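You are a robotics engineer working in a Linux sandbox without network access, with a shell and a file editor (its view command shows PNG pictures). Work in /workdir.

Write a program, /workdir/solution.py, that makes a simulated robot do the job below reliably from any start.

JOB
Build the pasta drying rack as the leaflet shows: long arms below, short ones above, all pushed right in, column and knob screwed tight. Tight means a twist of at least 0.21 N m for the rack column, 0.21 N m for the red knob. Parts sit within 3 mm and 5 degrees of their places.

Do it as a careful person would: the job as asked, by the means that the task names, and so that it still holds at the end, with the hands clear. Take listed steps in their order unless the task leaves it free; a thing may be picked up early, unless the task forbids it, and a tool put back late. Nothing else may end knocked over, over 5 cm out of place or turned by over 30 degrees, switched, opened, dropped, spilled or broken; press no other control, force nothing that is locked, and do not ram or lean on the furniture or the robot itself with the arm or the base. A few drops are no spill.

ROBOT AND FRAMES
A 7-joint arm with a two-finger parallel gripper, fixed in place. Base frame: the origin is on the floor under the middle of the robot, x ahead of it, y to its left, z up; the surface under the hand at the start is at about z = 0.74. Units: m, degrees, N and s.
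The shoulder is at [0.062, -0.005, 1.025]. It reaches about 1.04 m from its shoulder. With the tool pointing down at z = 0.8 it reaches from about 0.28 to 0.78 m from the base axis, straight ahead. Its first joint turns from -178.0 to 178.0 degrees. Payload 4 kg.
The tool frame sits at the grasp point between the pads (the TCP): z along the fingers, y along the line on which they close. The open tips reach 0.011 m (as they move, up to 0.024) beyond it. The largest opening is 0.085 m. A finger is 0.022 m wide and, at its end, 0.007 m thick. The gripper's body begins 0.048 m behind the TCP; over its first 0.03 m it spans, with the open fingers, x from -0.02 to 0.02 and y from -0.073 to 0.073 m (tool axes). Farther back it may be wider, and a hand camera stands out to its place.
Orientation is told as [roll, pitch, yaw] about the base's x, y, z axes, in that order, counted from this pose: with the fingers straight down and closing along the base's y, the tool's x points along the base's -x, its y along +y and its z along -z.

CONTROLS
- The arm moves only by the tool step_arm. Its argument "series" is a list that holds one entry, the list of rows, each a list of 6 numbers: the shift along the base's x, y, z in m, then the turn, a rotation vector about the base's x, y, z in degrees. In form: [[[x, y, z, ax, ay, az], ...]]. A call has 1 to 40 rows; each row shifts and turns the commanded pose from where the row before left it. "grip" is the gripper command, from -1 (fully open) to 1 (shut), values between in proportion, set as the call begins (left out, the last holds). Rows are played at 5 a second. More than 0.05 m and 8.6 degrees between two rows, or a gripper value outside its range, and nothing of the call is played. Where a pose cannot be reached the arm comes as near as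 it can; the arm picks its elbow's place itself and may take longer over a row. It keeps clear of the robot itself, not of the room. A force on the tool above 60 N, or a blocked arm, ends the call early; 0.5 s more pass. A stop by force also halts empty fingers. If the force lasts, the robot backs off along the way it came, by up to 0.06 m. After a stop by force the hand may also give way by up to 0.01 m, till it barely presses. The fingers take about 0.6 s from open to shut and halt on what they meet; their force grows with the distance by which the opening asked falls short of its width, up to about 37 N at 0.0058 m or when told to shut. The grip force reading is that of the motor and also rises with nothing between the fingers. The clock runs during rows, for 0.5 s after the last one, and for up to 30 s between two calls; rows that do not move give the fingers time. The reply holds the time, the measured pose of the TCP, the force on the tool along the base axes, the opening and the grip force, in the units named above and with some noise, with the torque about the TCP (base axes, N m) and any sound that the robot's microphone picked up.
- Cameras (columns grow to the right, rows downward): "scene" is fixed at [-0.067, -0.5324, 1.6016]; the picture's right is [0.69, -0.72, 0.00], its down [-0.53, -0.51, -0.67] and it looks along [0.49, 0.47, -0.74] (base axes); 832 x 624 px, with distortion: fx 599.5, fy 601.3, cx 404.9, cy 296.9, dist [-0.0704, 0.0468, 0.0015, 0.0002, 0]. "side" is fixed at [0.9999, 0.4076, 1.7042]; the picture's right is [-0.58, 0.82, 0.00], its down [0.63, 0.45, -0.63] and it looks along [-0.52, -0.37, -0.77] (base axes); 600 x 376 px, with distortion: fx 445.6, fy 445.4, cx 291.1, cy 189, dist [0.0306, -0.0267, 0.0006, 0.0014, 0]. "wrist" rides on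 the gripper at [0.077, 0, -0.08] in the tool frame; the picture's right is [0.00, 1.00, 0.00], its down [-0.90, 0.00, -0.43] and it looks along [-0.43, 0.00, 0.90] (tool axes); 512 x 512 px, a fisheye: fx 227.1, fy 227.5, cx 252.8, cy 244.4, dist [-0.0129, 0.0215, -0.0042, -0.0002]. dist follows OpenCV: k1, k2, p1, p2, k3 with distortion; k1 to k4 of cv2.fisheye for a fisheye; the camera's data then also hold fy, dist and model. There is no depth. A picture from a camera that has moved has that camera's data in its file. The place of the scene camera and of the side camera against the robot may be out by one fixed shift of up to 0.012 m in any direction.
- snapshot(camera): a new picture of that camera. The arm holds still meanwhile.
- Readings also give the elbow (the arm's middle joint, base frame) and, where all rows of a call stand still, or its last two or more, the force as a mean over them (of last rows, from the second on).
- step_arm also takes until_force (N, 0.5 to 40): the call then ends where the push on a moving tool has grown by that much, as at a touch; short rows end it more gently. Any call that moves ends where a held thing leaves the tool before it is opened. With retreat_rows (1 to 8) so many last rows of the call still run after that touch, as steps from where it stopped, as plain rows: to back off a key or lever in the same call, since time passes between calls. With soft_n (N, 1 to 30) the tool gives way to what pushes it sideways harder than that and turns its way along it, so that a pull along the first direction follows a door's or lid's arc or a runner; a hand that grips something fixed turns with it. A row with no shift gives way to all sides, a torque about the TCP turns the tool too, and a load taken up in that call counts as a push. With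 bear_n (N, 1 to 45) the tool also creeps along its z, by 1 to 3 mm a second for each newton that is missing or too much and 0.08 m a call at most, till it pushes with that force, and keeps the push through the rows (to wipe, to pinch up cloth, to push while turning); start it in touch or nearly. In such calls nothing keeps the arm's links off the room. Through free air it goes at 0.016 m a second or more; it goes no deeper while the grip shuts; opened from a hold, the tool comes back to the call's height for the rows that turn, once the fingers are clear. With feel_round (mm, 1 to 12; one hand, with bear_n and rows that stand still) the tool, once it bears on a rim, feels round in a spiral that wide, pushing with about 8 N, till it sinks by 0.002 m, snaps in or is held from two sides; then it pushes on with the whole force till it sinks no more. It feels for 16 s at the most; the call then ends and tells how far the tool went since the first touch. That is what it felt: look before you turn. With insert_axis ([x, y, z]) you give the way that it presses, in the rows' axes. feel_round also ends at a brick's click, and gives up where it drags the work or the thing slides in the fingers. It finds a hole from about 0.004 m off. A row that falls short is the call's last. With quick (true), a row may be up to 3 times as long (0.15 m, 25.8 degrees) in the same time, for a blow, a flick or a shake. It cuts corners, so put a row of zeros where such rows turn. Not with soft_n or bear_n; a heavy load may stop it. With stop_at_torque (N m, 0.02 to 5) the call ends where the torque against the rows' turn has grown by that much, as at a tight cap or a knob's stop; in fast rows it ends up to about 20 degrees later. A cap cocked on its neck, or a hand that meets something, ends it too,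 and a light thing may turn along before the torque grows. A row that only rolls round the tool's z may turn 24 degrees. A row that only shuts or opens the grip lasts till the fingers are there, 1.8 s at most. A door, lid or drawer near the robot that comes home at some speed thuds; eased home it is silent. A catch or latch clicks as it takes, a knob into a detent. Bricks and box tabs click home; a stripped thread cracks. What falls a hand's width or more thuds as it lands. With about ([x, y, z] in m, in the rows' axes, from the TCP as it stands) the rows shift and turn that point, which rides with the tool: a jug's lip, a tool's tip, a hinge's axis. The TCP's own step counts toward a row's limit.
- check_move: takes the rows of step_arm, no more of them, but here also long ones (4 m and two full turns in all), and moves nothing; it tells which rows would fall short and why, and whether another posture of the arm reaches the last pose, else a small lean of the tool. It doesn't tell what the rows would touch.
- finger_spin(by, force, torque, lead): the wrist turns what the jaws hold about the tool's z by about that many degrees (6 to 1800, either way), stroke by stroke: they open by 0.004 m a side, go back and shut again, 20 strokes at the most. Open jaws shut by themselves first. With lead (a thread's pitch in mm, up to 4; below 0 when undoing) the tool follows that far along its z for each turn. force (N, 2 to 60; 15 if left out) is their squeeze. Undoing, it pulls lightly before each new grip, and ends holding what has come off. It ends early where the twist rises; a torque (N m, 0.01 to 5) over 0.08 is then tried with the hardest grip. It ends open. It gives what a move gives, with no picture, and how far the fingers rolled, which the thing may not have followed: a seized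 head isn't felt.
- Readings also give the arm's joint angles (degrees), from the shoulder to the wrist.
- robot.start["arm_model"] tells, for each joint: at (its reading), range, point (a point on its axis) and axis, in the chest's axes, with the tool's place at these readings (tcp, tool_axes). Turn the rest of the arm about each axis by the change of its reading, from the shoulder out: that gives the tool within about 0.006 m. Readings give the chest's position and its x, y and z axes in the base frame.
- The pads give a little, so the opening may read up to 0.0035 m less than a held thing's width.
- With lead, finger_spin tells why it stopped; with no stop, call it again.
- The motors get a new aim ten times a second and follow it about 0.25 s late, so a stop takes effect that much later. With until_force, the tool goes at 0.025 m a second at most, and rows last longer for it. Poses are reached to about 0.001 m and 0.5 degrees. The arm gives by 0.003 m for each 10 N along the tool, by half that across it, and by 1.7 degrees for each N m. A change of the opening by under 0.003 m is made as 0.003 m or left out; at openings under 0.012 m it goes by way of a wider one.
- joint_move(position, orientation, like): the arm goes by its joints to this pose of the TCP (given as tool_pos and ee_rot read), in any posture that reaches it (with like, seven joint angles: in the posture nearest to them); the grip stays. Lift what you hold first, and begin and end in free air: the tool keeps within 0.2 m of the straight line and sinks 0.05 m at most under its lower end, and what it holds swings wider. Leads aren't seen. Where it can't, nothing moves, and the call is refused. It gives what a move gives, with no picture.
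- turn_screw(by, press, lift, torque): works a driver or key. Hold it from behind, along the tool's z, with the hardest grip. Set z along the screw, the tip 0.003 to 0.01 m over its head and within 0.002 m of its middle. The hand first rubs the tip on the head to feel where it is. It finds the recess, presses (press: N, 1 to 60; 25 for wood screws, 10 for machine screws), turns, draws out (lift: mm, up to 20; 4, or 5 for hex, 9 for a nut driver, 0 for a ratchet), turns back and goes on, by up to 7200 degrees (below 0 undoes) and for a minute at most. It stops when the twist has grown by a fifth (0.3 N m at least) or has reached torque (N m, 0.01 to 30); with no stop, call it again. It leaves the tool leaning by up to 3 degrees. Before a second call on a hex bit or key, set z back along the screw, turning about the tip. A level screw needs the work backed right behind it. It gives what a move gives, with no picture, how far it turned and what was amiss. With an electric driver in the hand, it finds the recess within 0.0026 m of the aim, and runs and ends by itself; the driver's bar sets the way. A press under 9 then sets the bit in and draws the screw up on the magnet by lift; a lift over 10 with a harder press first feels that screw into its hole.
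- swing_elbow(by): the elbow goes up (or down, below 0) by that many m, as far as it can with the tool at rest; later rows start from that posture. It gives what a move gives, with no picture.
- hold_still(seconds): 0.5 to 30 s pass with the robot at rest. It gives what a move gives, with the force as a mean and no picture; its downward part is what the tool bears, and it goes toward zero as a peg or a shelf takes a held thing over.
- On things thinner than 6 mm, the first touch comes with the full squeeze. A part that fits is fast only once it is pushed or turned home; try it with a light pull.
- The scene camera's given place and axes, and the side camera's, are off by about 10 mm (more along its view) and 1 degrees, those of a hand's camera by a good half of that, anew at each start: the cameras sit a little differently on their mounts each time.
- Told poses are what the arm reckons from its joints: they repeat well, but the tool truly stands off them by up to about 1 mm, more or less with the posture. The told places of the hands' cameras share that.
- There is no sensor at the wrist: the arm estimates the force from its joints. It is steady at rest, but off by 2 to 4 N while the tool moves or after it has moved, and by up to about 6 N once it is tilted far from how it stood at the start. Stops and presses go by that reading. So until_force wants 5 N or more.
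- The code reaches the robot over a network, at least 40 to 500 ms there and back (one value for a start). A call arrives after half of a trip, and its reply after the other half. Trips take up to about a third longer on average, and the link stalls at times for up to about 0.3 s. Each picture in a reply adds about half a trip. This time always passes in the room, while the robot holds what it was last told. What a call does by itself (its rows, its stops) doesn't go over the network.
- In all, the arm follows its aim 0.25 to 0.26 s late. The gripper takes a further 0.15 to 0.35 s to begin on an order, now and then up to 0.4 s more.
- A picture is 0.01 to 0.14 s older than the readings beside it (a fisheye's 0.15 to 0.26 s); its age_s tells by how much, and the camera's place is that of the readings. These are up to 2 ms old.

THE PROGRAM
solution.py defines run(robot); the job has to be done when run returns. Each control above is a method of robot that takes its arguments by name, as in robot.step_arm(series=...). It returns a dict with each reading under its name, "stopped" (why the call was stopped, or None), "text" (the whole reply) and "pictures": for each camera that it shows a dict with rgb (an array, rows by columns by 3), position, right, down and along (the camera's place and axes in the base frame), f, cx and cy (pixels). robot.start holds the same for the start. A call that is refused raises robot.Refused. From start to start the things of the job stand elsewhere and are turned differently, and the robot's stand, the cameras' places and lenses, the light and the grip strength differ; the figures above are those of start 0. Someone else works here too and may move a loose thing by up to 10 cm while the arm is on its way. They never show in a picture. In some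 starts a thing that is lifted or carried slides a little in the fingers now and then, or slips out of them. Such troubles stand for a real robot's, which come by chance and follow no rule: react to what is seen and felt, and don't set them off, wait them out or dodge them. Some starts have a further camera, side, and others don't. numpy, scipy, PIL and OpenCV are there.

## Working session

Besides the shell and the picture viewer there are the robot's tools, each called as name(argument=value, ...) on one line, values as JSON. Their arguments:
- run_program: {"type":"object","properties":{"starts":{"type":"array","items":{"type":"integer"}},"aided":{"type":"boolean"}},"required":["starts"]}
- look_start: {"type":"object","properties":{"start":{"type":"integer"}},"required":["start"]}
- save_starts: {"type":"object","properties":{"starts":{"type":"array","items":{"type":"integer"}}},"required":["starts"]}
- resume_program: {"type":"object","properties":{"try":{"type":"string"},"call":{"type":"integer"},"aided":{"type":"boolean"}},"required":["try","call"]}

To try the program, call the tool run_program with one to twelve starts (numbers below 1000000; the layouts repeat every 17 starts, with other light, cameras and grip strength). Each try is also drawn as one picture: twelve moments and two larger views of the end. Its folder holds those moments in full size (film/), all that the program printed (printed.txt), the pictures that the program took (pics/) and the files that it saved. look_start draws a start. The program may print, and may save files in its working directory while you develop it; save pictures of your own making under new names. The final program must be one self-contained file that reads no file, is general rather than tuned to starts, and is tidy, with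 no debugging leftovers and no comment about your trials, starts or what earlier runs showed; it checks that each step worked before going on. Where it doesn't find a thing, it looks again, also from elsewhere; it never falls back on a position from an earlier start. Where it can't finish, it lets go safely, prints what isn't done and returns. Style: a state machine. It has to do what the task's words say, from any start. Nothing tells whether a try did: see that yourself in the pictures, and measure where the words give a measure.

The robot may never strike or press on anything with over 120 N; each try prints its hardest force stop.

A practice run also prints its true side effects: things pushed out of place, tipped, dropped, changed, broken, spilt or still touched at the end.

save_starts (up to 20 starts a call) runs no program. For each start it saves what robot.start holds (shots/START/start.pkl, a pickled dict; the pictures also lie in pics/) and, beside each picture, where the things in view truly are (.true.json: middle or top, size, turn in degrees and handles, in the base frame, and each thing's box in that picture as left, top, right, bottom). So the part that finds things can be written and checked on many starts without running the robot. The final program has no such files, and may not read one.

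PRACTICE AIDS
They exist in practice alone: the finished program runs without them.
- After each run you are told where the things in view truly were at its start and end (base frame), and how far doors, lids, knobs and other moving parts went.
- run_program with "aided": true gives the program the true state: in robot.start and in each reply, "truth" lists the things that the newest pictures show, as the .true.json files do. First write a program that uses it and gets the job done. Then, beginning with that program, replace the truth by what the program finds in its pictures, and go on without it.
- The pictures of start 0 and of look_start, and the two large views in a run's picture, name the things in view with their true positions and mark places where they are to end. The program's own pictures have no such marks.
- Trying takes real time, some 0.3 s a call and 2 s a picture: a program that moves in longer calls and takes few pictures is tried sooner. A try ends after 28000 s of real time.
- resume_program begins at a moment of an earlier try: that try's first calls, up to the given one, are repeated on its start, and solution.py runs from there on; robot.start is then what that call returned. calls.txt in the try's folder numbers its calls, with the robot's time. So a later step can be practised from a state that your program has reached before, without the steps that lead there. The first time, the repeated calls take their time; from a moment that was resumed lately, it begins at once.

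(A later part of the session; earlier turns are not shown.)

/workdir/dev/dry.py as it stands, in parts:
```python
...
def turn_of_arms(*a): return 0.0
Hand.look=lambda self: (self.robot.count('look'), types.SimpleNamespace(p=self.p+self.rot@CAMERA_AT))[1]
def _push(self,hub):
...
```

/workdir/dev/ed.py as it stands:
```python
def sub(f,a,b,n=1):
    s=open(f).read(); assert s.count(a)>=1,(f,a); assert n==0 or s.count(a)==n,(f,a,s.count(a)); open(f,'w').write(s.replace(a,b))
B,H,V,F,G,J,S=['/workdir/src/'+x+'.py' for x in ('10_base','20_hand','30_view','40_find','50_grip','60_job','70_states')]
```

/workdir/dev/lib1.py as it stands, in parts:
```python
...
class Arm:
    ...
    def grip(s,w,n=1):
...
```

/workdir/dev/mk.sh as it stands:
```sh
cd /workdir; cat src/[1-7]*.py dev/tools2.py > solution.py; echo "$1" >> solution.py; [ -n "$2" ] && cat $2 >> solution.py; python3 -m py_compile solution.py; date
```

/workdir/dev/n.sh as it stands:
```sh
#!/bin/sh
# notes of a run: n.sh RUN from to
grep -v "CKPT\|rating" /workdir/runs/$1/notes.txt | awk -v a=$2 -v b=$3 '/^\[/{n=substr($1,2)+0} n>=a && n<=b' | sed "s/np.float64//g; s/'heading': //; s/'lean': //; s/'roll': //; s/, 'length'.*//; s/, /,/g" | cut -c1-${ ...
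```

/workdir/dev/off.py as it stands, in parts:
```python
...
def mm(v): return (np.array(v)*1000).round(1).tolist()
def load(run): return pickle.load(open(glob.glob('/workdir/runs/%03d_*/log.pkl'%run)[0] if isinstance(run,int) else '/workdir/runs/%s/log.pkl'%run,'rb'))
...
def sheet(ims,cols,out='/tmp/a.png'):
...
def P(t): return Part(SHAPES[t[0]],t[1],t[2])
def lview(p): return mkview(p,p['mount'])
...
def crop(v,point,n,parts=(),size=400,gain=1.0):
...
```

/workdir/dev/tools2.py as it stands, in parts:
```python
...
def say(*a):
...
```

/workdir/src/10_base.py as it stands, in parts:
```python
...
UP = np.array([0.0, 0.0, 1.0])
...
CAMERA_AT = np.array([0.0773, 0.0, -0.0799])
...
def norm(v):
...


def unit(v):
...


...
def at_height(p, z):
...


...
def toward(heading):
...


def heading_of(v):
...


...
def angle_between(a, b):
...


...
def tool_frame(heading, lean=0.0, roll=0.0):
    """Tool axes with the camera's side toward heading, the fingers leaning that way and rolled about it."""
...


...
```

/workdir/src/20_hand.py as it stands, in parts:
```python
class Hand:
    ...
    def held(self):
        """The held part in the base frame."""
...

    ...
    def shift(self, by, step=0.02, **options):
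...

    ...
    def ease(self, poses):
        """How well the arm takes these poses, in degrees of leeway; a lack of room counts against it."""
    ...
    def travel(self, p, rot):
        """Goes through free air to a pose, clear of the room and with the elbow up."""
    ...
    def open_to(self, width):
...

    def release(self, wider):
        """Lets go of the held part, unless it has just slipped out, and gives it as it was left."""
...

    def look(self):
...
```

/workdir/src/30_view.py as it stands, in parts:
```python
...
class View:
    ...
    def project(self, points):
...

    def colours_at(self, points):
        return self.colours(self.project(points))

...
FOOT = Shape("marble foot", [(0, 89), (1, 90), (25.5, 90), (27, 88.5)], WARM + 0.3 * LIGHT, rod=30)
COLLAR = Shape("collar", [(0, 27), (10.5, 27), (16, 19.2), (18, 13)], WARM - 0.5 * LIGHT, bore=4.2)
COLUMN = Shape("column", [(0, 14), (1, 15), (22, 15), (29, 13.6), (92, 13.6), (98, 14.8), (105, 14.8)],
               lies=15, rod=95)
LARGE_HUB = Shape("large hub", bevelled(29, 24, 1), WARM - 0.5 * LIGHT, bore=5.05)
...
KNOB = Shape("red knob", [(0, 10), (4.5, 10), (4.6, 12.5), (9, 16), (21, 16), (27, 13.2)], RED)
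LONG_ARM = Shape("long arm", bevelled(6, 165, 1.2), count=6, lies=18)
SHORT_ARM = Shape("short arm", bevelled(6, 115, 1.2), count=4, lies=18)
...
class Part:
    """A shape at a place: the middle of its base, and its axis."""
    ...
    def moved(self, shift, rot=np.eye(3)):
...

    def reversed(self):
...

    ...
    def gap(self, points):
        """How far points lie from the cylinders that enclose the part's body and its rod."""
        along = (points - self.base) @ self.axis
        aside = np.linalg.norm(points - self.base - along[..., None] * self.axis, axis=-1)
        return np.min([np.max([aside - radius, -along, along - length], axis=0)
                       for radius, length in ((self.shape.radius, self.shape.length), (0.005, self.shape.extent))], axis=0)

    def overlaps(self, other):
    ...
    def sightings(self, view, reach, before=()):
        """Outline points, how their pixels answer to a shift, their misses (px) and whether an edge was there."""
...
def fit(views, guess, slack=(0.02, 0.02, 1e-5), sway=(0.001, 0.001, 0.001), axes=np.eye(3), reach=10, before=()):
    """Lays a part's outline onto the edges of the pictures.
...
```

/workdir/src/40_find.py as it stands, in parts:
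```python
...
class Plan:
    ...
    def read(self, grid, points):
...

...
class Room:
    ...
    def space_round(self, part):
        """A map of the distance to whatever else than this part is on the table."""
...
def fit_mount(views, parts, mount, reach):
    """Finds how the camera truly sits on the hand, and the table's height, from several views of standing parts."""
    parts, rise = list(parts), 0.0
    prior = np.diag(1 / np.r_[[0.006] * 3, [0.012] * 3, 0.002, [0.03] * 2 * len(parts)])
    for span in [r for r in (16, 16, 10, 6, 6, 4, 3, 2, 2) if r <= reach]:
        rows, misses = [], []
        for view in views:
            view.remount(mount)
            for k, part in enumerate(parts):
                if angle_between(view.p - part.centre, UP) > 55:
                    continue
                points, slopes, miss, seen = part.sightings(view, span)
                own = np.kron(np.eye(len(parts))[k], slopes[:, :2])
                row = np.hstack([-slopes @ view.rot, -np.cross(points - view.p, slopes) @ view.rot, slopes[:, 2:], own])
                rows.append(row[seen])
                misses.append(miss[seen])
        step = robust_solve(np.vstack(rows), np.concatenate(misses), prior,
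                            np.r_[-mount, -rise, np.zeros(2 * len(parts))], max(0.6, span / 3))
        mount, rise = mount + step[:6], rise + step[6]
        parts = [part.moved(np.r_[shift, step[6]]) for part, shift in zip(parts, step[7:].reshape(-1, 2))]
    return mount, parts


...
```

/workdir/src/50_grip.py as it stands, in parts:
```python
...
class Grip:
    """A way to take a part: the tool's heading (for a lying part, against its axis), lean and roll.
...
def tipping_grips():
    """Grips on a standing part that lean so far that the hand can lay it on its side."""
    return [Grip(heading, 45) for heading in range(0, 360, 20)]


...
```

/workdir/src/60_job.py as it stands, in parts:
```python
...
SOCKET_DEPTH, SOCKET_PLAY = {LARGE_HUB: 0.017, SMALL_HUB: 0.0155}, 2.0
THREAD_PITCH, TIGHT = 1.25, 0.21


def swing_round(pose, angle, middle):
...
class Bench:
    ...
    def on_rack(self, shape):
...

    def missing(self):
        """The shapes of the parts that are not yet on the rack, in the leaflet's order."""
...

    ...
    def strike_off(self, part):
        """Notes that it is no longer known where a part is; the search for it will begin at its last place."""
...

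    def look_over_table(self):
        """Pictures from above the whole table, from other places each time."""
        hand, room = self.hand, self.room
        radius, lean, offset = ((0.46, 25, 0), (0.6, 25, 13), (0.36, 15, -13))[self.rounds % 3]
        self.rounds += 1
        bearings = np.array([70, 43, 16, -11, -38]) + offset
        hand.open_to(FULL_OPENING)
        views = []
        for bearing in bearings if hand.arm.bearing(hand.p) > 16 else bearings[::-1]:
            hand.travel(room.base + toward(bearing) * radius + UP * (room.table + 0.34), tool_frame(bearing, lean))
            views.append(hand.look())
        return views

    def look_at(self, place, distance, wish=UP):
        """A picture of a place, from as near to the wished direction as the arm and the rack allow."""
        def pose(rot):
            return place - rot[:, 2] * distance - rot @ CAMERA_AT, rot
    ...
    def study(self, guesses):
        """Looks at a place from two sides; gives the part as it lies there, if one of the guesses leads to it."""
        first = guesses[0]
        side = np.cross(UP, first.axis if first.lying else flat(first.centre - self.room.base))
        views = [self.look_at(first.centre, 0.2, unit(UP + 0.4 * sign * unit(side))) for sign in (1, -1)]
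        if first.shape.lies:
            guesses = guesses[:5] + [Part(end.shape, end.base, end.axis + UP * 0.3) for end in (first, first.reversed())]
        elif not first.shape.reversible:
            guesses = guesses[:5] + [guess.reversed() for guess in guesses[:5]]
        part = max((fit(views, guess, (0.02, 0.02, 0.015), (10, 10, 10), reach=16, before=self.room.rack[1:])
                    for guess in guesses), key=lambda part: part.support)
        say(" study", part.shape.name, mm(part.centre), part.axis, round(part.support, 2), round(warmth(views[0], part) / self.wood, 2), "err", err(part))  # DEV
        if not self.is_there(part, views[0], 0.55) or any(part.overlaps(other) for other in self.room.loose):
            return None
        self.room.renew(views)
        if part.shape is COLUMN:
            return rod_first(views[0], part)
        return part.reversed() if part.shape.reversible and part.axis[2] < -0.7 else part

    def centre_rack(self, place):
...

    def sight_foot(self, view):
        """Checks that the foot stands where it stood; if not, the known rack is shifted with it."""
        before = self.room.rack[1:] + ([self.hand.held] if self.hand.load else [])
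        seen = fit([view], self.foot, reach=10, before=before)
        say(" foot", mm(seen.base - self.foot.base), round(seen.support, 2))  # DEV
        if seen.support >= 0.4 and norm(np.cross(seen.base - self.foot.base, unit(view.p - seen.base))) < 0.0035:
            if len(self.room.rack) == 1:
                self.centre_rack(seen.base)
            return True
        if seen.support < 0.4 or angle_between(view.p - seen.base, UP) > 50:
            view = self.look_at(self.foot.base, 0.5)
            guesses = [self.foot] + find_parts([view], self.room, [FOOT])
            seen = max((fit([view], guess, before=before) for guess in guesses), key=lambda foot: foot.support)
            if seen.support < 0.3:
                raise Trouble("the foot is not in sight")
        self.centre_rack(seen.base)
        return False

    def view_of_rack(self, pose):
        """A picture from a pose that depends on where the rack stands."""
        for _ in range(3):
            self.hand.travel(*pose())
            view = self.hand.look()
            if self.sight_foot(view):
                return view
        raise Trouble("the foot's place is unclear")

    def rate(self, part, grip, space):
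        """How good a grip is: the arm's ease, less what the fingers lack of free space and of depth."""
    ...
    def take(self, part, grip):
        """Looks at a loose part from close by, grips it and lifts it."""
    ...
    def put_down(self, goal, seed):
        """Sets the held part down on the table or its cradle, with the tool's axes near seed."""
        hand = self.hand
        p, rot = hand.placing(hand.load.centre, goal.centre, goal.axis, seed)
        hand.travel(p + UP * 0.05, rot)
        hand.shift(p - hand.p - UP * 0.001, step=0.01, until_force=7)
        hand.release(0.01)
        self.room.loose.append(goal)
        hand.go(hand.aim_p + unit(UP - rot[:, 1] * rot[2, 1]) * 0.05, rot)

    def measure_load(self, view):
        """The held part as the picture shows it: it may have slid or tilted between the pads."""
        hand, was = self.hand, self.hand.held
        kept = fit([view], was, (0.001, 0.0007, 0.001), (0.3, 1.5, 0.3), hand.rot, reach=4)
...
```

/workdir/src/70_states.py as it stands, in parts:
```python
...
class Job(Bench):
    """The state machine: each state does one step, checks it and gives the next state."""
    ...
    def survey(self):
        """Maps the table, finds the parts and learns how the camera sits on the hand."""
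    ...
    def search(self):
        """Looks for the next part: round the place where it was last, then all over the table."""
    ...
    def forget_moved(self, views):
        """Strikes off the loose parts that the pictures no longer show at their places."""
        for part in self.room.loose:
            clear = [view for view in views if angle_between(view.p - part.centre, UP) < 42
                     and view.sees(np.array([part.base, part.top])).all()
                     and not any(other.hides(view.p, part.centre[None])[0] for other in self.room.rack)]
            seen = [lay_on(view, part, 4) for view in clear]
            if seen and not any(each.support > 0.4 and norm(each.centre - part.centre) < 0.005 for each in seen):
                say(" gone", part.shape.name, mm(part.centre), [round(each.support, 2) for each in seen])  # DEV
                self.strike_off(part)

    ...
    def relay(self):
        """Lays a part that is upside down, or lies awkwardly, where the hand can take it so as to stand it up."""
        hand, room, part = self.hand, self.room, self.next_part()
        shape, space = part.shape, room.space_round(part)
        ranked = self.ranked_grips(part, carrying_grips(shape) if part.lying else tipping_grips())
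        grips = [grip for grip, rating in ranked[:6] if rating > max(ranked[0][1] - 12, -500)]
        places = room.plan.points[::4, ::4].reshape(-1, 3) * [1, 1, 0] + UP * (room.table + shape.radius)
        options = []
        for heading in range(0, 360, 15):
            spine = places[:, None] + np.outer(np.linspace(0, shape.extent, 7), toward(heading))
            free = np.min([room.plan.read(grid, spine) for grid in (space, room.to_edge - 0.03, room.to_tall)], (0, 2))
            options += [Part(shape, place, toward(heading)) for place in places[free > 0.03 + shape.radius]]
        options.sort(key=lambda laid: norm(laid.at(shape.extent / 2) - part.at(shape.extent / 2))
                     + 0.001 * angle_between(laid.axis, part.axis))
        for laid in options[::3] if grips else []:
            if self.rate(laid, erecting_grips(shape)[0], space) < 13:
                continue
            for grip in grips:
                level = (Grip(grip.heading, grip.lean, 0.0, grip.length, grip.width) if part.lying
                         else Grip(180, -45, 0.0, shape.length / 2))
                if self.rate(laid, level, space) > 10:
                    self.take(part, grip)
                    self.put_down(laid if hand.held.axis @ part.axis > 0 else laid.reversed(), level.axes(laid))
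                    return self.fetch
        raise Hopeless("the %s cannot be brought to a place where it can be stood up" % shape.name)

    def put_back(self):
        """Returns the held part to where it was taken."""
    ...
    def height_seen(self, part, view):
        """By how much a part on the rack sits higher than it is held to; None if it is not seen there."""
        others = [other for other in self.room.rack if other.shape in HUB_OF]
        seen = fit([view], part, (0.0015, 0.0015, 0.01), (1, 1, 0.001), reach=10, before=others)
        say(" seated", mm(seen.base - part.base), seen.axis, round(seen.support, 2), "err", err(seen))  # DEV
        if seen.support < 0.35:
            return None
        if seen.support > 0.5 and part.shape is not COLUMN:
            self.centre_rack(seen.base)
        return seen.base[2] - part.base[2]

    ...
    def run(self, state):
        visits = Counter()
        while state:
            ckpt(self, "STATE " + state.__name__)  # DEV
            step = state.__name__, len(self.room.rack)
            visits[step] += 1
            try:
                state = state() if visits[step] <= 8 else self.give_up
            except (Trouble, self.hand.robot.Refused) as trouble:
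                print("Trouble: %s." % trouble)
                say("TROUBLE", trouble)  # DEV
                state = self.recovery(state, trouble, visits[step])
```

```bash
cd /workdir && python3 - <<'E'
exec(open('dev/ed.py').read())
sub(G,"return [Grip(heading, 45) for heading in range(0, 360, 20)]","return [Grip(heading, 60) for heading in range(0, 360, 20)]")
sub(S,"else Grip(180, -45, 0.0, shape.length / 2))","else Grip(180, grip.lean - 90, 0.0, shape.length / 2))")
sub(S,'''        hand = self.hand
        with suppress(Trouble, hand.robot.Refused):
            if hand.load:
                self.put_down(*self.origin)
        with suppress(Trouble, hand.robot.Refused):
            if not hand.load:
                hand.open_to(hand.opening + 0.012)
                hand.shift(UP * max(self.room.table + 0.34 - hand.p[2], 0.0), until_force=10)
        names = list(dict.fromkeys(shape.name for shape in self.missing()))
        print("Not done: %s, and the final tightening." % ", ".join(names or ["the last checks"]))
''','''        hand, room = self.hand, self.room
        with suppress(Trouble, hand.robot.Refused):
            if hand.load:
                self.put_back()
        with suppress(Trouble, hand.robot.Refused):
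            if hand.load:
                hand.shift(UP * (room.table - hand.p[2]), step=0.01, until_force=7)
                hand.release(0.012)
            hand.open_to(hand.opening + 0.012)
            bearing = hand.arm.bearing(hand.p)
            hand.travel(room.base + toward(bearing) * 0.46 + UP * (room.table + 0.4), tool_frame(bearing, 25))
        left = ["%d x %s" % (count, shape.name) for shape, count in Counter(self.missing()).items()]
        print("Not done: %s." % "; ".join(["fitting " + ", ".join(left)] * bool(left) + ["tightening the red knob"]))
''')
sub(S,"            except (Trouble, self.hand.robot.Refused) as trouble:\n","            except (Trouble, self.hand.robot.Refused, ValueError, IndexError) as trouble:\n")
sub(S,'''                say("TROUBLE", trouble)  # DEV\n''','''                say("TROUBLE", trouble if isinstance(trouble, Trouble) else _tb.format_exc())  # DEV\n''')
E
cat > dev/b_flip.py <<'E'

def flip(job, shape):
    hand, room = job.hand, job.room
    part = [p for p in room.loose if p.shape is shape][0]
    space = room.space_round(part)
    def laid_of(g): return Part(shape, at_height(part.centre, room.table + shape.radius) + toward(g.heading) * shape.length / 2, -toward(g.heading))
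    def laid_any(g):
        a = tool_frame(g.heading, -30) @ tool_frame(g.heading, 60).T @ UP
        return Part(shape, at_height(part.centre, room.table + shape.radius) - a * shape.length / 2, a)
    def worth(g):
        l = laid_any(g); g2 = Grip(0, 60, 0, shape.length / 2); h2 = heading_of(l.axis)
        return min(job.rate(part, g, space), hand.ease([(l.centre, tool_frame(g.heading, -30))]), job.rate(l, g2, space), hand.ease([(l.centre, tool_frame(h2, -30))]))
    g = max(tipping_grips(), key=worth); say('FLIP', shape.name, worth(g))
    job.take(part, g); l = laid_any(g); job.put_down(l, tool_frame(g.heading, -30))
    job.take(l, Grip(0, 60, 0, shape.length / 2))
    down = Part(shape, at_height(l.centre, room.table + shape.length), -UP)
    job.put_down(down, tool_frame(heading_of(l.axis), -30))
    job.strike_off(down)
_push, _next = Job.push_in, Job.next_azimuth
SHALLOW = [2]
def push_hook(self, hub):
    if hub.shape is LARGE_HUB and len(self.on_rack(LONG_ARM)) == 2 and SHALLOW[0] > 0:
        SHALLOW[0] -= 1; h = self.hand; d = hub.shape.radius - norm(h.held.top - hub.centre)
        h.shift(h.held.axis * (0.012 - d), step=0.003, until_force=6); say('INJECT shallow'); return hub.shape.radius - norm(h.held.top - hub.centre)
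    return _push(self, hub)
def next_hook(self, shape):
    return _next(self, shape) + (9 if shape is SHORT_ARM and len(self.on_rack(shape)) == 3 else 0)
Job.push_in, Job.next_azimuth = push_hook, next_hook
def BODY(job):
    job.survey()
    for shape in (COLLAR, KNOB):
        try: flip(job, shape)
        except Trouble as t: say('flip failed', t)
    job.run(job.fetch)
E
sh dev/mk.sh "ALL_CKPT=False" dev/b_flip.py
```

```text
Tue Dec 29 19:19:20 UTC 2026
```

run_program(starts=[34], aided=true)

```text
start 34: the program ran to its end; ended at 1591 s after 536 calls; force stops 0; side effects: none; picture: runs/033_start34/film.png
truly, at the start (base frame, m): marble foot middle [0.525, 0.046, 0.768], turned -83.0 degrees; dark foot collar middle [0.343, -0.043, 0.749], turned -147.0 degrees; large hub middle [0.314, -0.3, 0.752], turned 57.0 degrees; long rack arm middle [0.421, 0.435, 0.758], turned -88.0 degrees; long rack arm middle [0.423, 0.397, 0.758], turned -88.0 degrees; long rack arm middle [0.424, 0.359, 0.758], turned -88.0 degrees; long rack arm middle [0.426, 0.321, 0.758], turned -88.0 degrees; long rack arm middle [0.427, 0.283, 0.758], turned -88.0 degrees; long rack arm middle [0.429, 0.245, 0.758], turned -88.0 degrees; spacer sleeve middle [0.561, -0.481, 0.758], turned 68.0 degrees; small hub middle [0.478, -0.486, 0.752], turned 68.0 degrees; short rack arm middle [0.497, -0.219, 0.758], turned -117.0 degrees; short rack arm middle [0.48, -0.253, 0.758], turned -117.0 degrees; short rack arm middle [0.463, -0.287, 0.758], turned -117.0 degrees; short rack arm middle [0.445, -0.321, 0.758], turned -117.0 degrees; rack column middle [0.747, -0.383, 0.754], turned 150.0 degrees
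truly, at the end (base frame, m): marble foot middle [0.525, 0.046, 0.768], turned -84.0 degrees; dark foot collar middle [0.525, 0.046, 0.776], turned -122.0 degrees; large hub middle [0.525, 0.046, 0.902], turned 82.0 degrees; long rack arm middle [0.54, 0.14, 0.899], turned 171.0 degrees; long rack arm middle [0.452, 0.105, 0.899], turned -129.0 degrees; long rack arm middle [0.437, 0.011, 0.9], turned -69.0 degrees; long rack arm middle [0.513, -0.048, 0.9], turned -7.0 degrees; long rack arm middle [0.601, -0.012, 0.899], turned 53.0 degrees; long rack arm middle [0.612, 0.083, 0.899], turned 114.0 degrees; spacer sleeve middle [0.526, 0.046, 0.932], turned 92.0 degrees; small hub middle [0.526, 0.046, 0.962], turned 22.0 degrees; short rack arm middle [0.588, 0.069, 0.96], turned 108.0 degrees; short rack arm middle [0.551, -0.015, 0.96], turned 23.0 degrees; short rack arm middle [0.464, 0.022, 0.96], turned -69.0 degrees; short rack arm middle [0.503, 0.108, 0.96], turned -160.0 degrees; rack column middle [0.525, 0.046, 0.885], turned 102.0 degrees
The rack is built.
t 1590.6 calls 536
```

```bash
cd /workdir; sh dev/n.sh 033_start34 0 730 150 | grep -v "CKPT\| foot \[\|rating\| far \|swung\| hub \[" | head -150
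```

```text
[24] mount [-6.4,1.9,-3.4] [ 0.06  0.3  -0.53] table [313.7,-298.4,740.0] [0.82,0.85,0.92,0.9,0.97]
[24] found 17 wood 1.6229382678866386
[24] FLIP collar -18.356024329762533
[24] take collar [341.9,-41.8,749.0] {120,60,0.0
[29]  seen [0.4,-1.3,-0.0] 0.96 0.52
[32]  gripped 0.0539 [-0.1,-0.2,0.3] [-1.06  4.23  0.14]
[38] take collar [341.9,-41.8,767.0] {0,60,0
[42]  seen [0.0,0.0,0.0] 0.0 0.01
[42] flip failed the collar is not where it was seen
[42] FLIP red knob -47.1596509772855
[42] take red knob [627.2,-278.6,753.5] {280,60,0.0
[47]  seen [0.6,0.6,-0.0] 0.92 1.84
[51]  gripped 0.0319 [0.5,0.1,0.2] [ 2.65 -1.92  1.  ]
[54]    fell short 0 [-36.8  82.7 -23.4   2.4   0.5 113.9 -50.7]
[56]    fell short 1 [-37.2  82.1 -23.4   4.2   0.5 112.7 -50.6]
[59]    fell short 3 [-37.   84.3 -20.2   2.8  -2.3 113.9 -49.2]
[59] flip failed the arm finds no way to the pose
[69]  study collar [305.1,30.6,748.5] [-0.002 -0.008 -1.   ] 0.84 0.63 err ([0.9,-0.6,0.5],180)
[69] take collar [305.1,30.6,748.5] {120,60,0.0
[73]  seen [0.2,-1.0,0.0] 0.8 0.6
[76]  gripped 0.0537 [-0.1,-0.2,0.2] [-1.16  4.33 -0.64]
[81] take collar [392.1,-120.9,767.0] {180,45,12
[84]  seen [-5.4,0.6,-0.0] 0.77 0.94
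[87]  gripped 0.0537 [0.1,-0.5,0.2] [-0.89  2.58  2.23]
[90]  in hand [-0.1,0.1,-0.1] [-0.1,0.1,-0.1] 0.0 0.48 0.5 err ([0.5,0.2,0.1],1) ([0.4,0.2,-0.0],1)
[96]  lowered [-1.0,0.0,56.8] [ 0.8 -2.3  1.7]
[97]  felt [-2.3,1.5,30.5] [-0.76  0.05  8.13]
[100]  seated [-1.2,-0.3,-0.4] [-0.001  0.008  1.   ] 0.72 err ([-0.7,3.0,0.4],0)
[100] take column [787.6,-406.4,755.0] {180,32,12
[103]  seen [-0.7,0.5,-0.0] 0.82 1.18
[107]  gripped 0.0279 [0.2,-0.2,-0.6] [ 0.29 -1.57  1.82]
[113]  in hand [3.7,0.2,4.6] [4.9,0.2,2.7] 1.2 0.51 0.92 err ([0.7,-2.2,-5.4],0) ([0.6,-2.4,0.2],0)
[119]  lowered [-0.1,-0.1,56.4] [ 1.4 -1.8  1. ]
[120]  felt [-0.8,-2.0,55.2] [ 1.4  -1.33  8.32]
[121]  lowered [-1.2,-2.0,54.9] [ 2.5 -1.4  1.7]
[122]  felt [0.5,-5.0,46.9] [ 1.62 -0.65  8.59]
[125]  seated [-1.4,-1.1,-0.3] [0.003 0.005 1.   ] 0.79 err ([0.3,-1.5,0.3],0)
[129]  spin {'mean force': [-0.26,0.93,1.84],'fingers rolled': 930.0,'strokes': 6} None 's rolled: 930.0\nstrokes: 6'
[130]  spin {'mean force': [-0.52,0.75,2.09],'fingers rolled': 720.0,'strokes': 5} None 's rolled: 720.0\nstrokes: 5'
[131]  spin {'mean force': [0.96,0.32,0.77],'fingers rolled': 222.0,'strokes': 3} None 's rolled: 222.0\nstrokes: 3'
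[136]  seated [-0.6,-1.4,-0.1] [-0.009 -0.004  1.   ] 0.76 err ([0.7,-0.3,0.0],0)
[148]  twist [0.29,0.16,0.53,0.45,0.42,0.3,0.41,0.42] 0.13 0.29
[160]  twist [0.13,0.34,0.02,0.18,0.54,0.24,0.11,0.3] 0.04 0.19
[166]  seen [1.0,-0.9,0.0] 0.95 0.37
[169]  gripped 0.0572 [-0.1,0.7,0.4] [ 0.97  1.58 -0.63]
[172]  in hand [-0.4,-0.4,-0.3] [-0.4,-0.4,-0.2] 0.0 0.58 0.58 err ([0.9,-0.3,0.6],0) ([0.7,-0.9,0.6],0)
[176]  lowered [-0.7,-1.2,149.5] [-0.69 -2.07  3.96]
[179]  seated [-0.4,-1.2,-0.6] [-0.001  0.005  1.   ] 0.73 err ([0.7,-1.0,0.5],0)
[179] take long arm [427.7,246.8,758.0] {0,20,-12
[183]  seen [-0.0,-1.1,-0.0] 0.89 1.27
[186]  gripped 0.0121 [0.2,0.0,0.4] [ 2.16 -1.35  2.4 ]
[191]  in hand [-0.1,-0.0,-0.6] [-0.5,0.1,0.6] 0.4 0.93 0.93 err ([-0.4,-0.2,0.2],0,-2.0) ([-0.2,-0.1,0.4],0,-1.2)
[196]  in 16.6 -6.3 True
[198]  in 16.4 -1.1 True
[202]  arm out by -0.0 droop -5.4 turn 0.3 0.8 err ([-0.7,0.3,-5.0],-4,-12.0)
[202] take long arm [426.2,284.1,758.0] {0,20,-12
[205]  seen [-0.1,-0.3,-0.0] 0.9 1.14
[208]  gripped 0.0121 [0.3,0.3,0.3] [1.3  0.65 1.59]
[213]  in hand [-0.1,-0.1,-0.0] [-0.2,0.4,0.1] 0.2 0.94 0.94 err ([0.7,0.1,0.3],0,-1.4) ([0.9,0.3,0.3],0,-1.2)
[216]  in 16.8 -6.7 True
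[218]  in 16.9 0.9 True
[222]  arm out by -0.2 droop -3.3 turn 0.2 0.74 err ([-0.7,-0.8,-4.0],-3,-10.0)
[222] take long arm [424.8,322.0,758.0] {0,20,-12
[225]  seen [-0.0,0.3,-0.0] 0.89 1.22
[228]  gripped 0.0121 [-0.2,0.1,0.3] [ 1.82 -0.13  1.72]
[233]  in hand [0.1,0.1,-0.7] [-0.4,0.1,0.6] 0.5 0.93 0.94 err ([0.3,0.4,0.1],-1,-0.8) ([0.4,0.5,0.1],-1,-0.2)
[237] INJECT shallow
[239] INJECT shallow
[243]  arm out by 3.9 droop -3.2 turn 0.3 0.85 err ([3.7,-0.3,-3.0],-3,-9.0)
[246]  regrip 0.91 err ([-1.4,-0.3,0.7],-3,-1.6)
[251]  in 16.5 0.3 True
[253]  in 16.5 0.9 True
[257]  arm out by -0.3 droop -1.9 turn 0.2 0.84 err ([-0.4,0.4,-2.0],-2,-7.0)
[257] take long arm [423.0,360.1,758.0] {0,20,0
[260]  seen [0.1,-0.1,-0.0] 0.89 0.93
[263]  gripped 0.0121 [0.4,0.2,-0.5] [ 1.   -0.64  1.7 ]
[268]  in hand [-0.0,-0.5,-0.2] [-0.3,0.0,0.5] 0.3 0.92 0.92 err ([0.1,-0.1,-0.4],-1,-0.8) ([0.2,-0.4,-0.2],-1,-0.3)
[274]  in 16.6 -5.7 False
[277]  in 16.5 0.8 True
[281]  arm out by 0.1 droop -1.7 turn 0.1 0.75 err ([-0.5,-0.4,-2.0],-2,-5.0)
[281] take long arm [422.1,398.1,758.0] {0,20,0
[284]  seen [0.0,-0.3,-0.0] 0.89 1.15
[287]  gripped 0.0121 [-0.4,-0.4,0.5] [2.84 0.28 1.83]
[292]  in hand [-0.2,-0.3,-0.1] [-0.3,0.3,0.3] 0.3 0.9 0.9 err ([0.3,0.7,-0.3],-1,-0.7) ([0.5,0.7,-0.1],-1,-0.3)
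[297]  in 16.5 -0.9 True
[299]  in 16.6 0.6 True
[303]  arm out by 0.3 droop -2.0 turn 0.1 0.78 err ([-0.9,0.1,-2.0],-2,-5.0)
[303] take long arm [420.6,436.2,758.0] {0,20,0
[306]  seen [0.1,-0.4,-0.0] 0.81 1.16
[309]  gripped 0.0121 [0.2,0.4,-0.3] [ 1.21 -0.12  3.24]
[315]  in hand [-1.4,-0.2,0.7] [-1.8,0.2,1.6] 0.4 0.83 0.92 err ([-0.4,0.3,-1.7],-2,-3.4) ([0.7,0.3,-0.0],-2,-1.3)
[319]  in -1.5 -1.1 True
[324]  in hand [-0.1,-0.3,0.0] [-0.3,0.3,0.6] 0.3 0.93 0.94 err ([2.0,0.4,-2.2],-1,-3.3) ([2.1,0.4,-1.8],-1,-2.7)
[330]  in 14.7 0.5 True
[332]  in 14.6 -0.1 True
[336]  arm out by 0.1 droop -4.3 turn -0.5 0.91 err ([-0.7,-1.4,-2.0],-2,-5.0)
[336] take spacer sleeve [559.5,-479.8,758.0] {270,40,0.0
[340]  seen [0.6,-0.0,-0.0] 0.92 0.37
[343]  gripped 0.0268 [-0.6,-0.1,0.3] [ 1.45 -0.69  2.58]
[346]  in hand [1.2,-0.3,-1.1] [1.1,-0.3,-1.3] 0.4 0.81 0.88 err ([0.4,-0.6,-0.0],0) ([0.1,-0.7,-1.7],0)
[351]  lowered [0.0,0.3,175.6] [ 0.45 -1.41  8.92]
[354]  seated [0.7,-0.1,-1.5] [-0.007  0.003  1.   ] 0.6 err ([0.5,-0.2,1.5],0)
[357]  seen [0.6,-0.9,0.0] 0.92 0.35
[360]  gripped 0.0475 [0.2,-0.6,0.9] [ 2.16 -0.41  1.31]
[363]  in hand [0.0,-0.7,0.0] [-0.0,-0.7,-0.0] 0.2 0.62 0.53 err ([1.0,-0.1,0.1],0) ([0.5,-0.6,0.1],0)
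[366]  lowered [0.5,0.9,232.7] [ 1.9 -1.1  2.5]
[367]  felt [-1.7,0.5,209.4] [ 0.95 -0.66  8.75]
[370]  seated [-1.0,0.6,-0.6] [-0.001  0.002  1.   ] 0.58 err ([0.4,-0.7,0.5],0)
[370] take short arm [496.2,-217.5,758.0] {180,8,12
[373]  seen [-0.1,-0.8,-0.0] 0.76 1.04
[377]  gripped 0.0121 [-0.4,0.5,0.1] [0.83 0.48 2.07]
[382]  in hand [-0.3,-0.2,0.2] [-0.2,-0.3,-0.2] 0.2 0.89 0.88 err ([0.4,-0.1,-0.2],0,-2.0) ([0.7,-0.3,-0.1],0,-2.2)
[388]  in 16.2 -6.2 True
[390]  in 15.5 -7.6 True
[395]  arm out by -0.5 droop -0.6 turn 1.5 0.63 err ([-0.5,1.7,-3.0],-4,-9.0)
[395] take short arm [478.9,-251.9,758.0] {180,8,0
[398]  seen [0.3,0.4,-0.0] 0.76 1.05
[401]  gripped 0.0121 [0.1,-0.3,0.1] [1.1  0.38 1.2 ]
[406]  in hand [0.2,-0.5,-0.2] [0.2,-0.4,-0.2] 0.1 0.89 0.88 err ([1.0,0.3,-0.2],0,-0.1) ([0.8,-0.1,-0.5],0,-0.4)
[412]  in 15.9 0.1 True
[414]  in 15.9 0.7 True
[419]  arm out by -0.3 droop -0.3 turn 1.1 0.68 err ([-0.2,0.4,-3.0],-4,-7.0)
[419] take short arm [461.6,-285.7,758.0] {180,8,0
[422]  seen [0.3,0.2,-0.0] 0.75 1.48
[425]  gripped 0.0121 [-0.3,0.1,0.6] [0.91 0.06 1.82]
[430]  in hand [-1.8,-0.5,1.7] [-1.3,-0.5,-2.4] 2.1 0.72 0.84 err ([-0.9,0.8,0.6],-1,0.4) ([0.7,0.3,0.4],-1,-1.9)
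[435]  in 15.3 -0.5 True
[437]  in 14.9 0.0 True
[442]  arm out by -0.2 droop 1.0 turn 0.5 0.76 err ([-0.6,-0.8,-2.0],-2,-4.0)
[442] take short arm [444.7,-319.2,758.0] {180,8,0
[445]  seen [0.2,-0.2,-0.0] 0.75 1.27
[448]  gripped 0.0121 [0.1,0.3,-0.3] [ 2.3  -0.63  1.52]
[453]  in hand [-0.5,-0.3,0.2] [-0.4,-0.3,-0.3] 0.2 0.86 0.87 err ([0.2,0.8,-0.1],0,0.1) ([0.7,0.5,-0.1],0,-0.2)
[458]  in 16.2 -5.5 True
[460]  in 17.4 -5.8 False
[466]  arm out by -1.9 droop -1.5 turn 0.5 0.78 err ([-1.8,-0.2,-2.0],-2,-4.0)
[469]  arms turned -1.5 true -0.3
[469]  arms turned 1.5 true 0.8
[473]  regrip 0.89 err ([-1.6,-0.1,0.5],-2,1.1)
[478]  in 16.1 -4.3 True
[480]  in 15.9 1.0 True
[485]  arm out by -2.1 droop -1.2 turn 0.2 0.82 err ([-1.5,-0.6,-2.0],-2,-4.0)
[487]  arms turned -0.5 true -0.8
[487]  arms turned -1.0 true -0.3
[498]  study red knob [234.4,78.3,746.2] [-0.029 -0.033 -0.999] 0.2 0.8 err None
[502]  study red knob [611.0,-243.0,753.2] [-0.016 -0.032  0.999] 0.88 1.45 err None
[502] take red knob [611.0,-243.0,753.2] {60,30,0.0
[506]  seen [-0.8,0.2,-0.0] 0.92 1.96
[509]  gripped 0.0317 [0.3,0.1,0.2] [0.12 1.44 0.26]
[513]  in hand [-0.4,-0.6,0.2] [-0.3,-0.6,0.2] 0.1 0.92 0.92 err None None
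```

View /workdir/runs/033_start34/film.png

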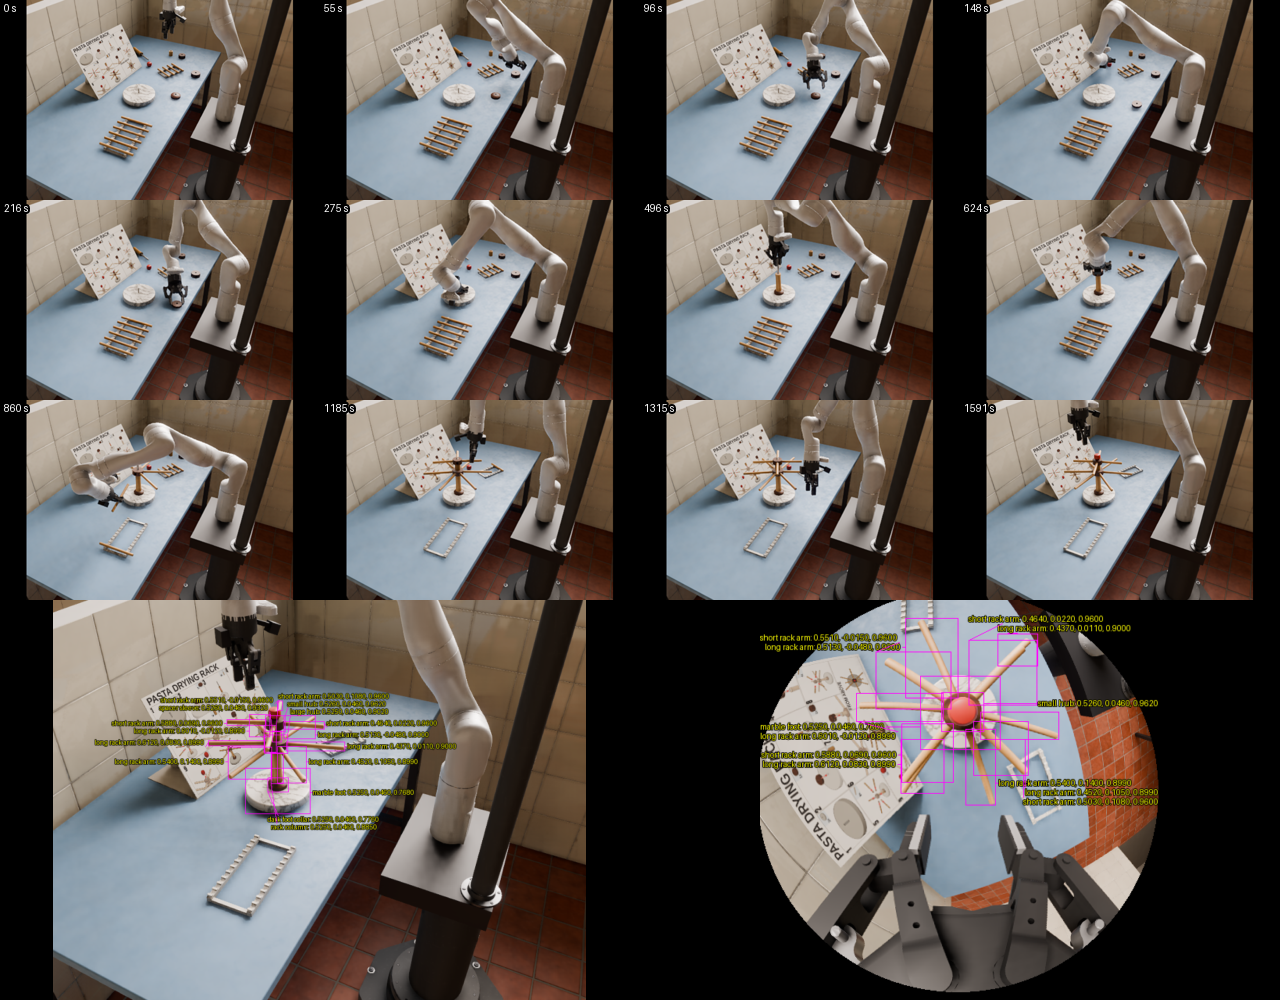

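```bash
cd /workdir && sh dev/n.sh 033_start34 60 180 150 | grep " foot \|seated"; cat > /tmp/x5.py <<'E'
exec(open('/workdir/dev/off.py').read())
for run in ('033_start34','026_start3','032_start8'):
  log=load(run); print(run)
  for p in log:
    w=p.get('where',[])
    if ('view_of_rack' in w and 'stack' in w) or 'check_stacked' in w or 'tighten_column' in w:
        v=lview(p); rack=[P(t) for t in p['rack']]; tf=[t for q in log for t in (q['truth'] or []) if t['name']=='marble foot'][-1]['centre']
        tgt=rack[0].base if 'view_of_rack' in w else rack[-1].base
        print(p['call'],[x for x in w if x in ('stack','check_stacked','tighten_column','rise_of')],len(rack),round(angle_between(v.p-tgt,UP)),'rack err',mm((rack[0].base-tf)[:2]))
E
python3 /tmp/x5.py
```

```text
[90]  foot [2.7,-4.1,-0.0] 0.52
[100]  seated [-1.2,-0.3,-0.4] [-0.001  0.008  1.   ] 0.72 err ([-0.7,3.0,0.4],0)
[111]  foot [0.1,5.1,-0.0] 0.52
[113]  foot [0.2,-1.9,-0.0] 0.52
[125]  seated [-1.4,-1.1,-0.3] [0.003 0.005 1.   ] 0.79 err ([0.3,-1.5,0.3],0)
[136]  foot [1.3,-3.3,-0.0] 0.51
[136]  seated [-0.6,-1.4,-0.1] [-0.009 -0.004  1.   ] 0.76 err ([0.7,-0.3,0.0],0)
[172]  foot [-0.9,-0.7,-0.0] 0.81
[179]  seated [-0.4,-1.2,-0.6] [-0.001  0.005  1.   ] 0.73 err ([0.7,-1.0,0.5],0)
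033_start34
90 ['stack'] 1 62 rack err [-0.8, 1.3]
100 ['check_stacked'] 2 76 rack err [1.9, -2.8]
111 ['stack'] 2 41 rack err [0.7, -3.1]
113 ['stack'] 2 41 rack err [0.8, 2.1]
125 ['check_stacked'] 3 69 rack err [0.8, 2.1]
136 ['tighten_column'] 3 57 rack err [0.8, 2.1]
172 ['stack'] 3 13 rack err [0.8, 2.1]
179 ['check_stacked'] 4 24 rack err [0.8, 2.1]
346 ['stack'] 10 13 rack err [-0.0, 0.2]
354 ['check_stacked'] 11 24 rack err [-0.0, 0.2]
363 ['stack'] 11 10 rack err [0.6, 0.1]
370 ['check_stacked'] 12 17 rack err [0.6, 0.1]
513 ['stack'] 16 10 rack err [-0.5, 1.1]
522 ['check_stacked'] 17 15 rack err [-0.5, 1.1]
026_start3
45 ['stack'] 1 17 rack err [-1.8, -2.1]
54 ['check_stacked'] 2 15 rack err [-0.7, -2.3]
78 ['stack'] 2 53 rack err [-0.9, -1.3]
85 ['check_stacked'] 3 64 rack err [-0.9, -1.3]
96 ['tighten_column'] 3 57 rack err [-0.9, -1.3]
130 ['stack'] 3 13 rack err [-0.9, -1.3]
137 ['check_stacked'] 4 23 rack err [-0.9, -1.3]
286 ['stack'] 10 13 rack err [-1.2, -1.1]
295 ['check_stacked'] 11 23 rack err [-1.2, -1.1]
304 ['stack'] 11 10 rack err [-1.2, -1.1]
312 ['check_stacked'] 12 16 rack err [-1.2, -1.1]
420 ['stack'] 16 10 rack err [-1.4, -0.9]
429 ['check_stacked'] 17 16 rack err [-1.4, -0.9]
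032_start8
470 ['stack'] 10 34 rack err [-1.4, -0.1]
478 ['check_stacked'] 11 75 rack err [-1.4, -0.1]
507 ['stack'] 11 10 rack err [-1.6, -1.4]
516 ['check_stacked'] 12 17 rack err [-1.6, -1.4]
707 ['stack'] 16 35 rack err [-1.6, -1.0]
714 ['check_stacked'] 17 78 rack err [-1.6, -1.0]
```

```bash
cd /workdir && python3 - <<'E'
exec(open('dev/ed.py').read())
sub(V,'''    def colours_at(self, points):''','''    def slant(self, point):
        """By how many degrees the line of sight to a point leans from the vertical."""
        return angle_between(self.p - point, UP)

    def colours_at(self, points):''')
sub(F,"if angle_between(view.p - part.centre, UP) > 55:","if view.slant(part.centre) > 55:")
sub(S,"if angle_between(view.p - part.centre, UP) < 42\n","if view.slant(part.centre) < 42\n")
sub(J,'''    def sight_foot(self, view):
        """Checks that the foot stands where it stood; if not, the known rack is shifted with it."""''','''    def sight_foot(self, view, within):
        """Checks that the foot stands where it stood; if not, the known rack is shifted with it."""''')
sub(J,'''unit(view.p - seen.base))) < 0.0035:
            if len(self.room.rack) == 1:
                self.centre_rack(seen.base)
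            return True
        if seen.support < 0.4 or angle_between(view.p - seen.base, UP) > 50:''','''unit(view.p - seen.base))) < within:
            if len(self.room.rack) == 1 and view.slant(seen.base) < STEEP:
                self.centre_rack(seen.base)
            return True
        if seen.support < 0.4 or view.slant(seen.base) > STEEP:''')
sub(J,'''        for _ in range(3):
            self.hand.travel(*pose())
            view = self.hand.look()
            if self.sight_foot(view):''','''        for within in (0.0035, 0.006, 0.006):
            self.hand.travel(*pose())
            view = self.hand.look()
            if self.sight_foot(view, within):''')
sub(J,"THREAD_PITCH, TIGHT = 1.25, 0.21\n","THREAD_PITCH, TIGHT = 1.25, 0.21\nSTEEP = 33\n")
sub(S,"if seen.support > 0.5 and part.shape is not COLUMN:","if seen.support > 0.5 and view.slant(seen.base) < STEEP:")
sub(J,'''            guesses = guesses[:5] + [Part(end.shape, end.base, end.axis + UP * 0.3) for end in (first, first.reversed())]
''','''            leaning = [Part(end.shape, end.base, end.axis + UP * 0.3) for end in (first, first.reversed())]
            guesses = guesses[:5] + leaning
''')
sub(V,'''        return np.min([np.max([aside - radius, -along, along - length], axis=0)
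                       for radius, length in ((self.shape.radius, self.shape.length), (0.005, self.shape.extent))], axis=0)
''','''        cylinders = (self.shape.radius, self.shape.length), (0.005, self.shape.extent)
        return np.min([np.max([aside - r, -along, along - length], axis=0) for r, length in cylinders], axis=0)
''')
sub('dev/dry.py',"types.SimpleNamespace(p=self.p+self.rot@CAMERA_AT)","types.SimpleNamespace(p=self.p+self.rot@CAMERA_AT,slant=lambda q:0)")
E
grep -v "# DEV" src/*.py | awk -F: '{l=$0; sub(/^[^:]*:/,"",l); if (length(l)>120) print}' ; cat > /tmp/x6.py <<'E'
exec(open('/workdir/dev/off.py').read())
import re
for run in ('033_start34','026_start3','026_start6','032_start8'):
  log=load(run); notes=open('/workdir/runs/%s/notes.txt'%run).read()
  out=[]
  for p in log:
    w=p.get('where',[])
    if 'view_of_rack' in w and 'aim_at_socket' in w:
        v=lview(p); rack=[P(t) for t in p['rack']]
        m=re.search(r'\[%d\]  foot (\[.*?\]) ([\d.]+)'%p['call'],notes)
        d=np.array(eval(m.group(1)))/1000
        out.append('%d/%.1f/%s'%(round(v.slant(rack[0].base)),1000*norm(np.cross(d,unit(v.p-rack[0].base))),m.group(2)))
  print(run,' '.join(out))
E
python3 /tmp/x6.py; timeout 300 python3 dev/dry.py 18
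```

```text
033_start34 41/1.1/0.7 41/1.8/0.51 41/2.2/0.51 41/2.4/0.48 41/2.1/0.53 41/2.0/0.52 41/2.0/0.49 35/1.7/0.57 35/1.9/0.54 35/1.4/0.56 35/1.4/0.57
026_start3 41/0.5/0.8 41/0.6/0.8 41/0.9/0.78 41/0.4/0.82 41/0.7/0.8 41/0.5/0.77 34/1.1/0.89 34/1.1/0.89 34/1.0/0.87 35/0.6/0.85
026_start6 41/0.9/0.82 41/0.4/0.82 41/0.3/0.81 41/0.4/0.84 41/0.4/0.8 41/0.6/0.84 35/1.2/0.8 35/0.9/0.77 35/1.0/0.78 35/0.9/0.72
032_start8 41/1.4/0.75 42/0.3/0.73 42/0.9/0.74 42/1.0/0.74 42/1.0/0.78 42/0.9/0.76 42/0.9/0.75 42/1.0/0.74 42/0.7/0.75 35/1.1/0.78 35/1.5/0.77 35/1.1/0.8 35/1.1/0.77
The rack is built.
18 {'calls': 292, 'rows': 1986, 'look': 68} leeway (2, 'plug', 12) gap (np.float64(-0.004), 7, 'fetch', 12) relays 1 cpu 28 ['   route 278 3.7']
```

```bash
cd /workdir && cat > /tmp/x7.py <<'E'
exec(open('/workdir/dev/off.py').read())
log=load('033_start34'); ims=[]
ps=[p for p in log if 'view_of_rack' in p.get('where',[])]
for p in [ps[i] for i in (0,1,3,4,6,9)]:
    v=lview(p); rack=[P(t) for t in p['rack']]; before=rack[1:]+([P(p['load'])] if p['load'] else [])
    f=Part(FOOT,[0.525,0.046,p['table']])
    seen=fit([v],f,reach=10,before=before); print(p['call'],mm(seen.base-f.base),seen.support)
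    im=crop(v,f.centre,260,[],420); u=v.project(f.centre); x,y=np.clip((u-130).astype(int),0,252)
    pts,sl,miss,ok=f.sightings(v,4,before)
    for q,m,k in zip(v.project(pts),miss,ok): cv2.circle(im,tuple(((q-[x,y]+.5)*420/260).astype(int)),1,(0,255,0) if k and abs(m)<1 else (255,0,0) if k else (255,0,255),-1)
    ims.append(im)
sheet(ims,3)
E
python3 /tmp/x7.py
```

```text
90 [1.9, -2.8, -0.0] 0.5201652243610423
111 [0.8, 2.1, -0.0] 0.5218600486931747
136 [2.1, -1.3, -0.0] 0.5104860435404888
172 [-0.2, 1.3, -0.0] 0.8105741349830708
211 [1.8, -1.0, -0.0] 0.5138081049565101
290 [1.7, -1.1, -0.0] 0.5339436631617341
```

View /tmp/a.png

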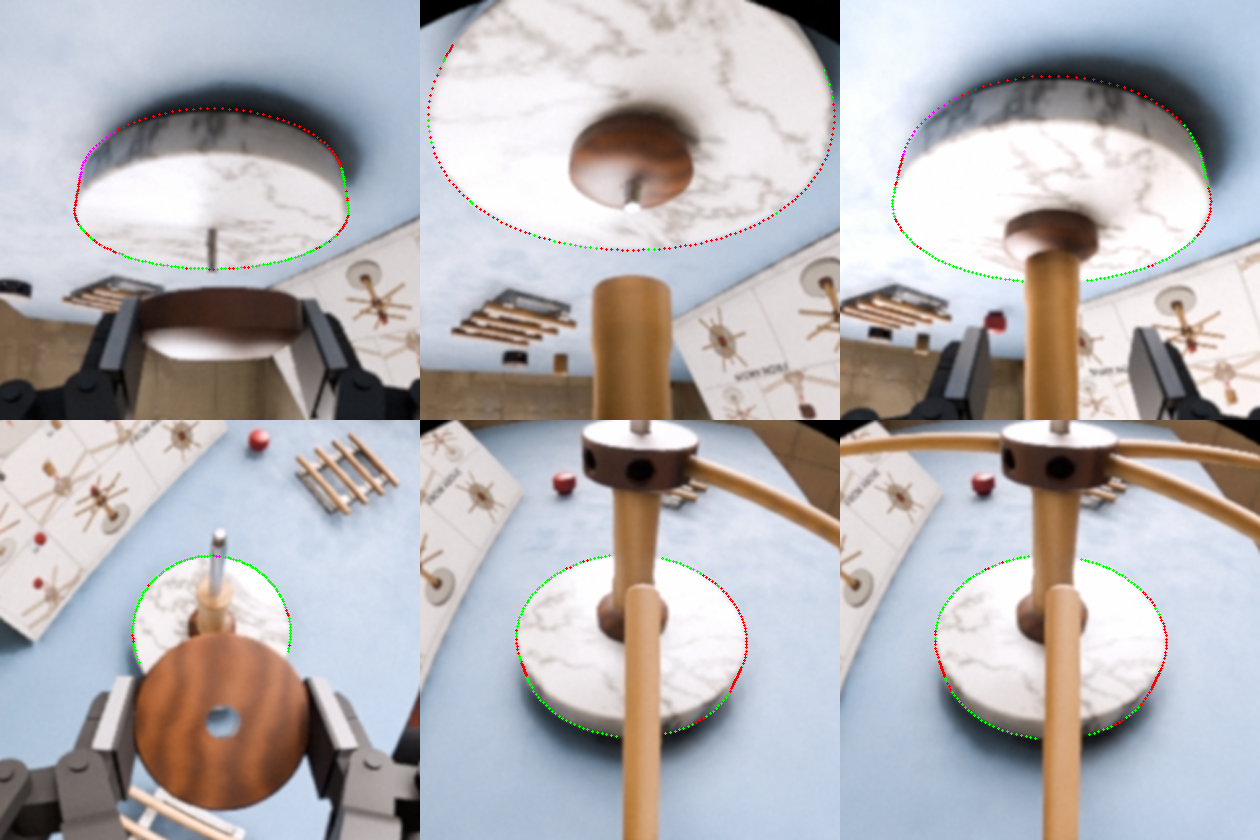

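```bash
cd /workdir && cat > /tmp/x8.py <<'E'
exec(open('/workdir/dev/off.py').read())
rng=np.random.default_rng(0); res=[]
for run in ('033_start34','026_start3','026_start6'):
  log=load(run)
  ps=[p for p in log if 'view_of_rack' in p.get('where',[])]
  for p in ps[:12]:
    v=lview(p); rack=[P(t) for t in p['rack']]; before=rack[1:]+([P(p['load'])] if p['load'] else [])
    for k in range(6):
        d=toward(rng.uniform(0,360))*rng.uniform(0.02,0.1)
        f=rack[0].moved(d); seen=fit([v],f,reach=10,before=[b.moved(d) for b in before])
        res.append((seen.support,1000*norm(np.cross(seen.base-f.base,unit(v.p-seen.base))),1000*norm(seen.base-rack[0].base)))
res=np.array(res); near=res[res[:,1]<6]; print(len(res),len(near)); print(near[np.argsort(-near[:,0])][:10])
E
python3 /tmp/x8.py
```

```text
216 65
[[ 0.354  2.446 68.527]
 [ 0.24   2.425 97.47 ]
 [ 0.208  3.592 85.63 ]
 [ 0.205  3.015 75.503]
 [ 0.199  2.898 32.886]
 [ 0.175  5.252 65.944]
 [ 0.171  2.566 76.029]
 [ 0.17   2.589 75.622]
 [ 0.168  2.773 47.997]
 [ 0.163  5.351 79.662]]
```

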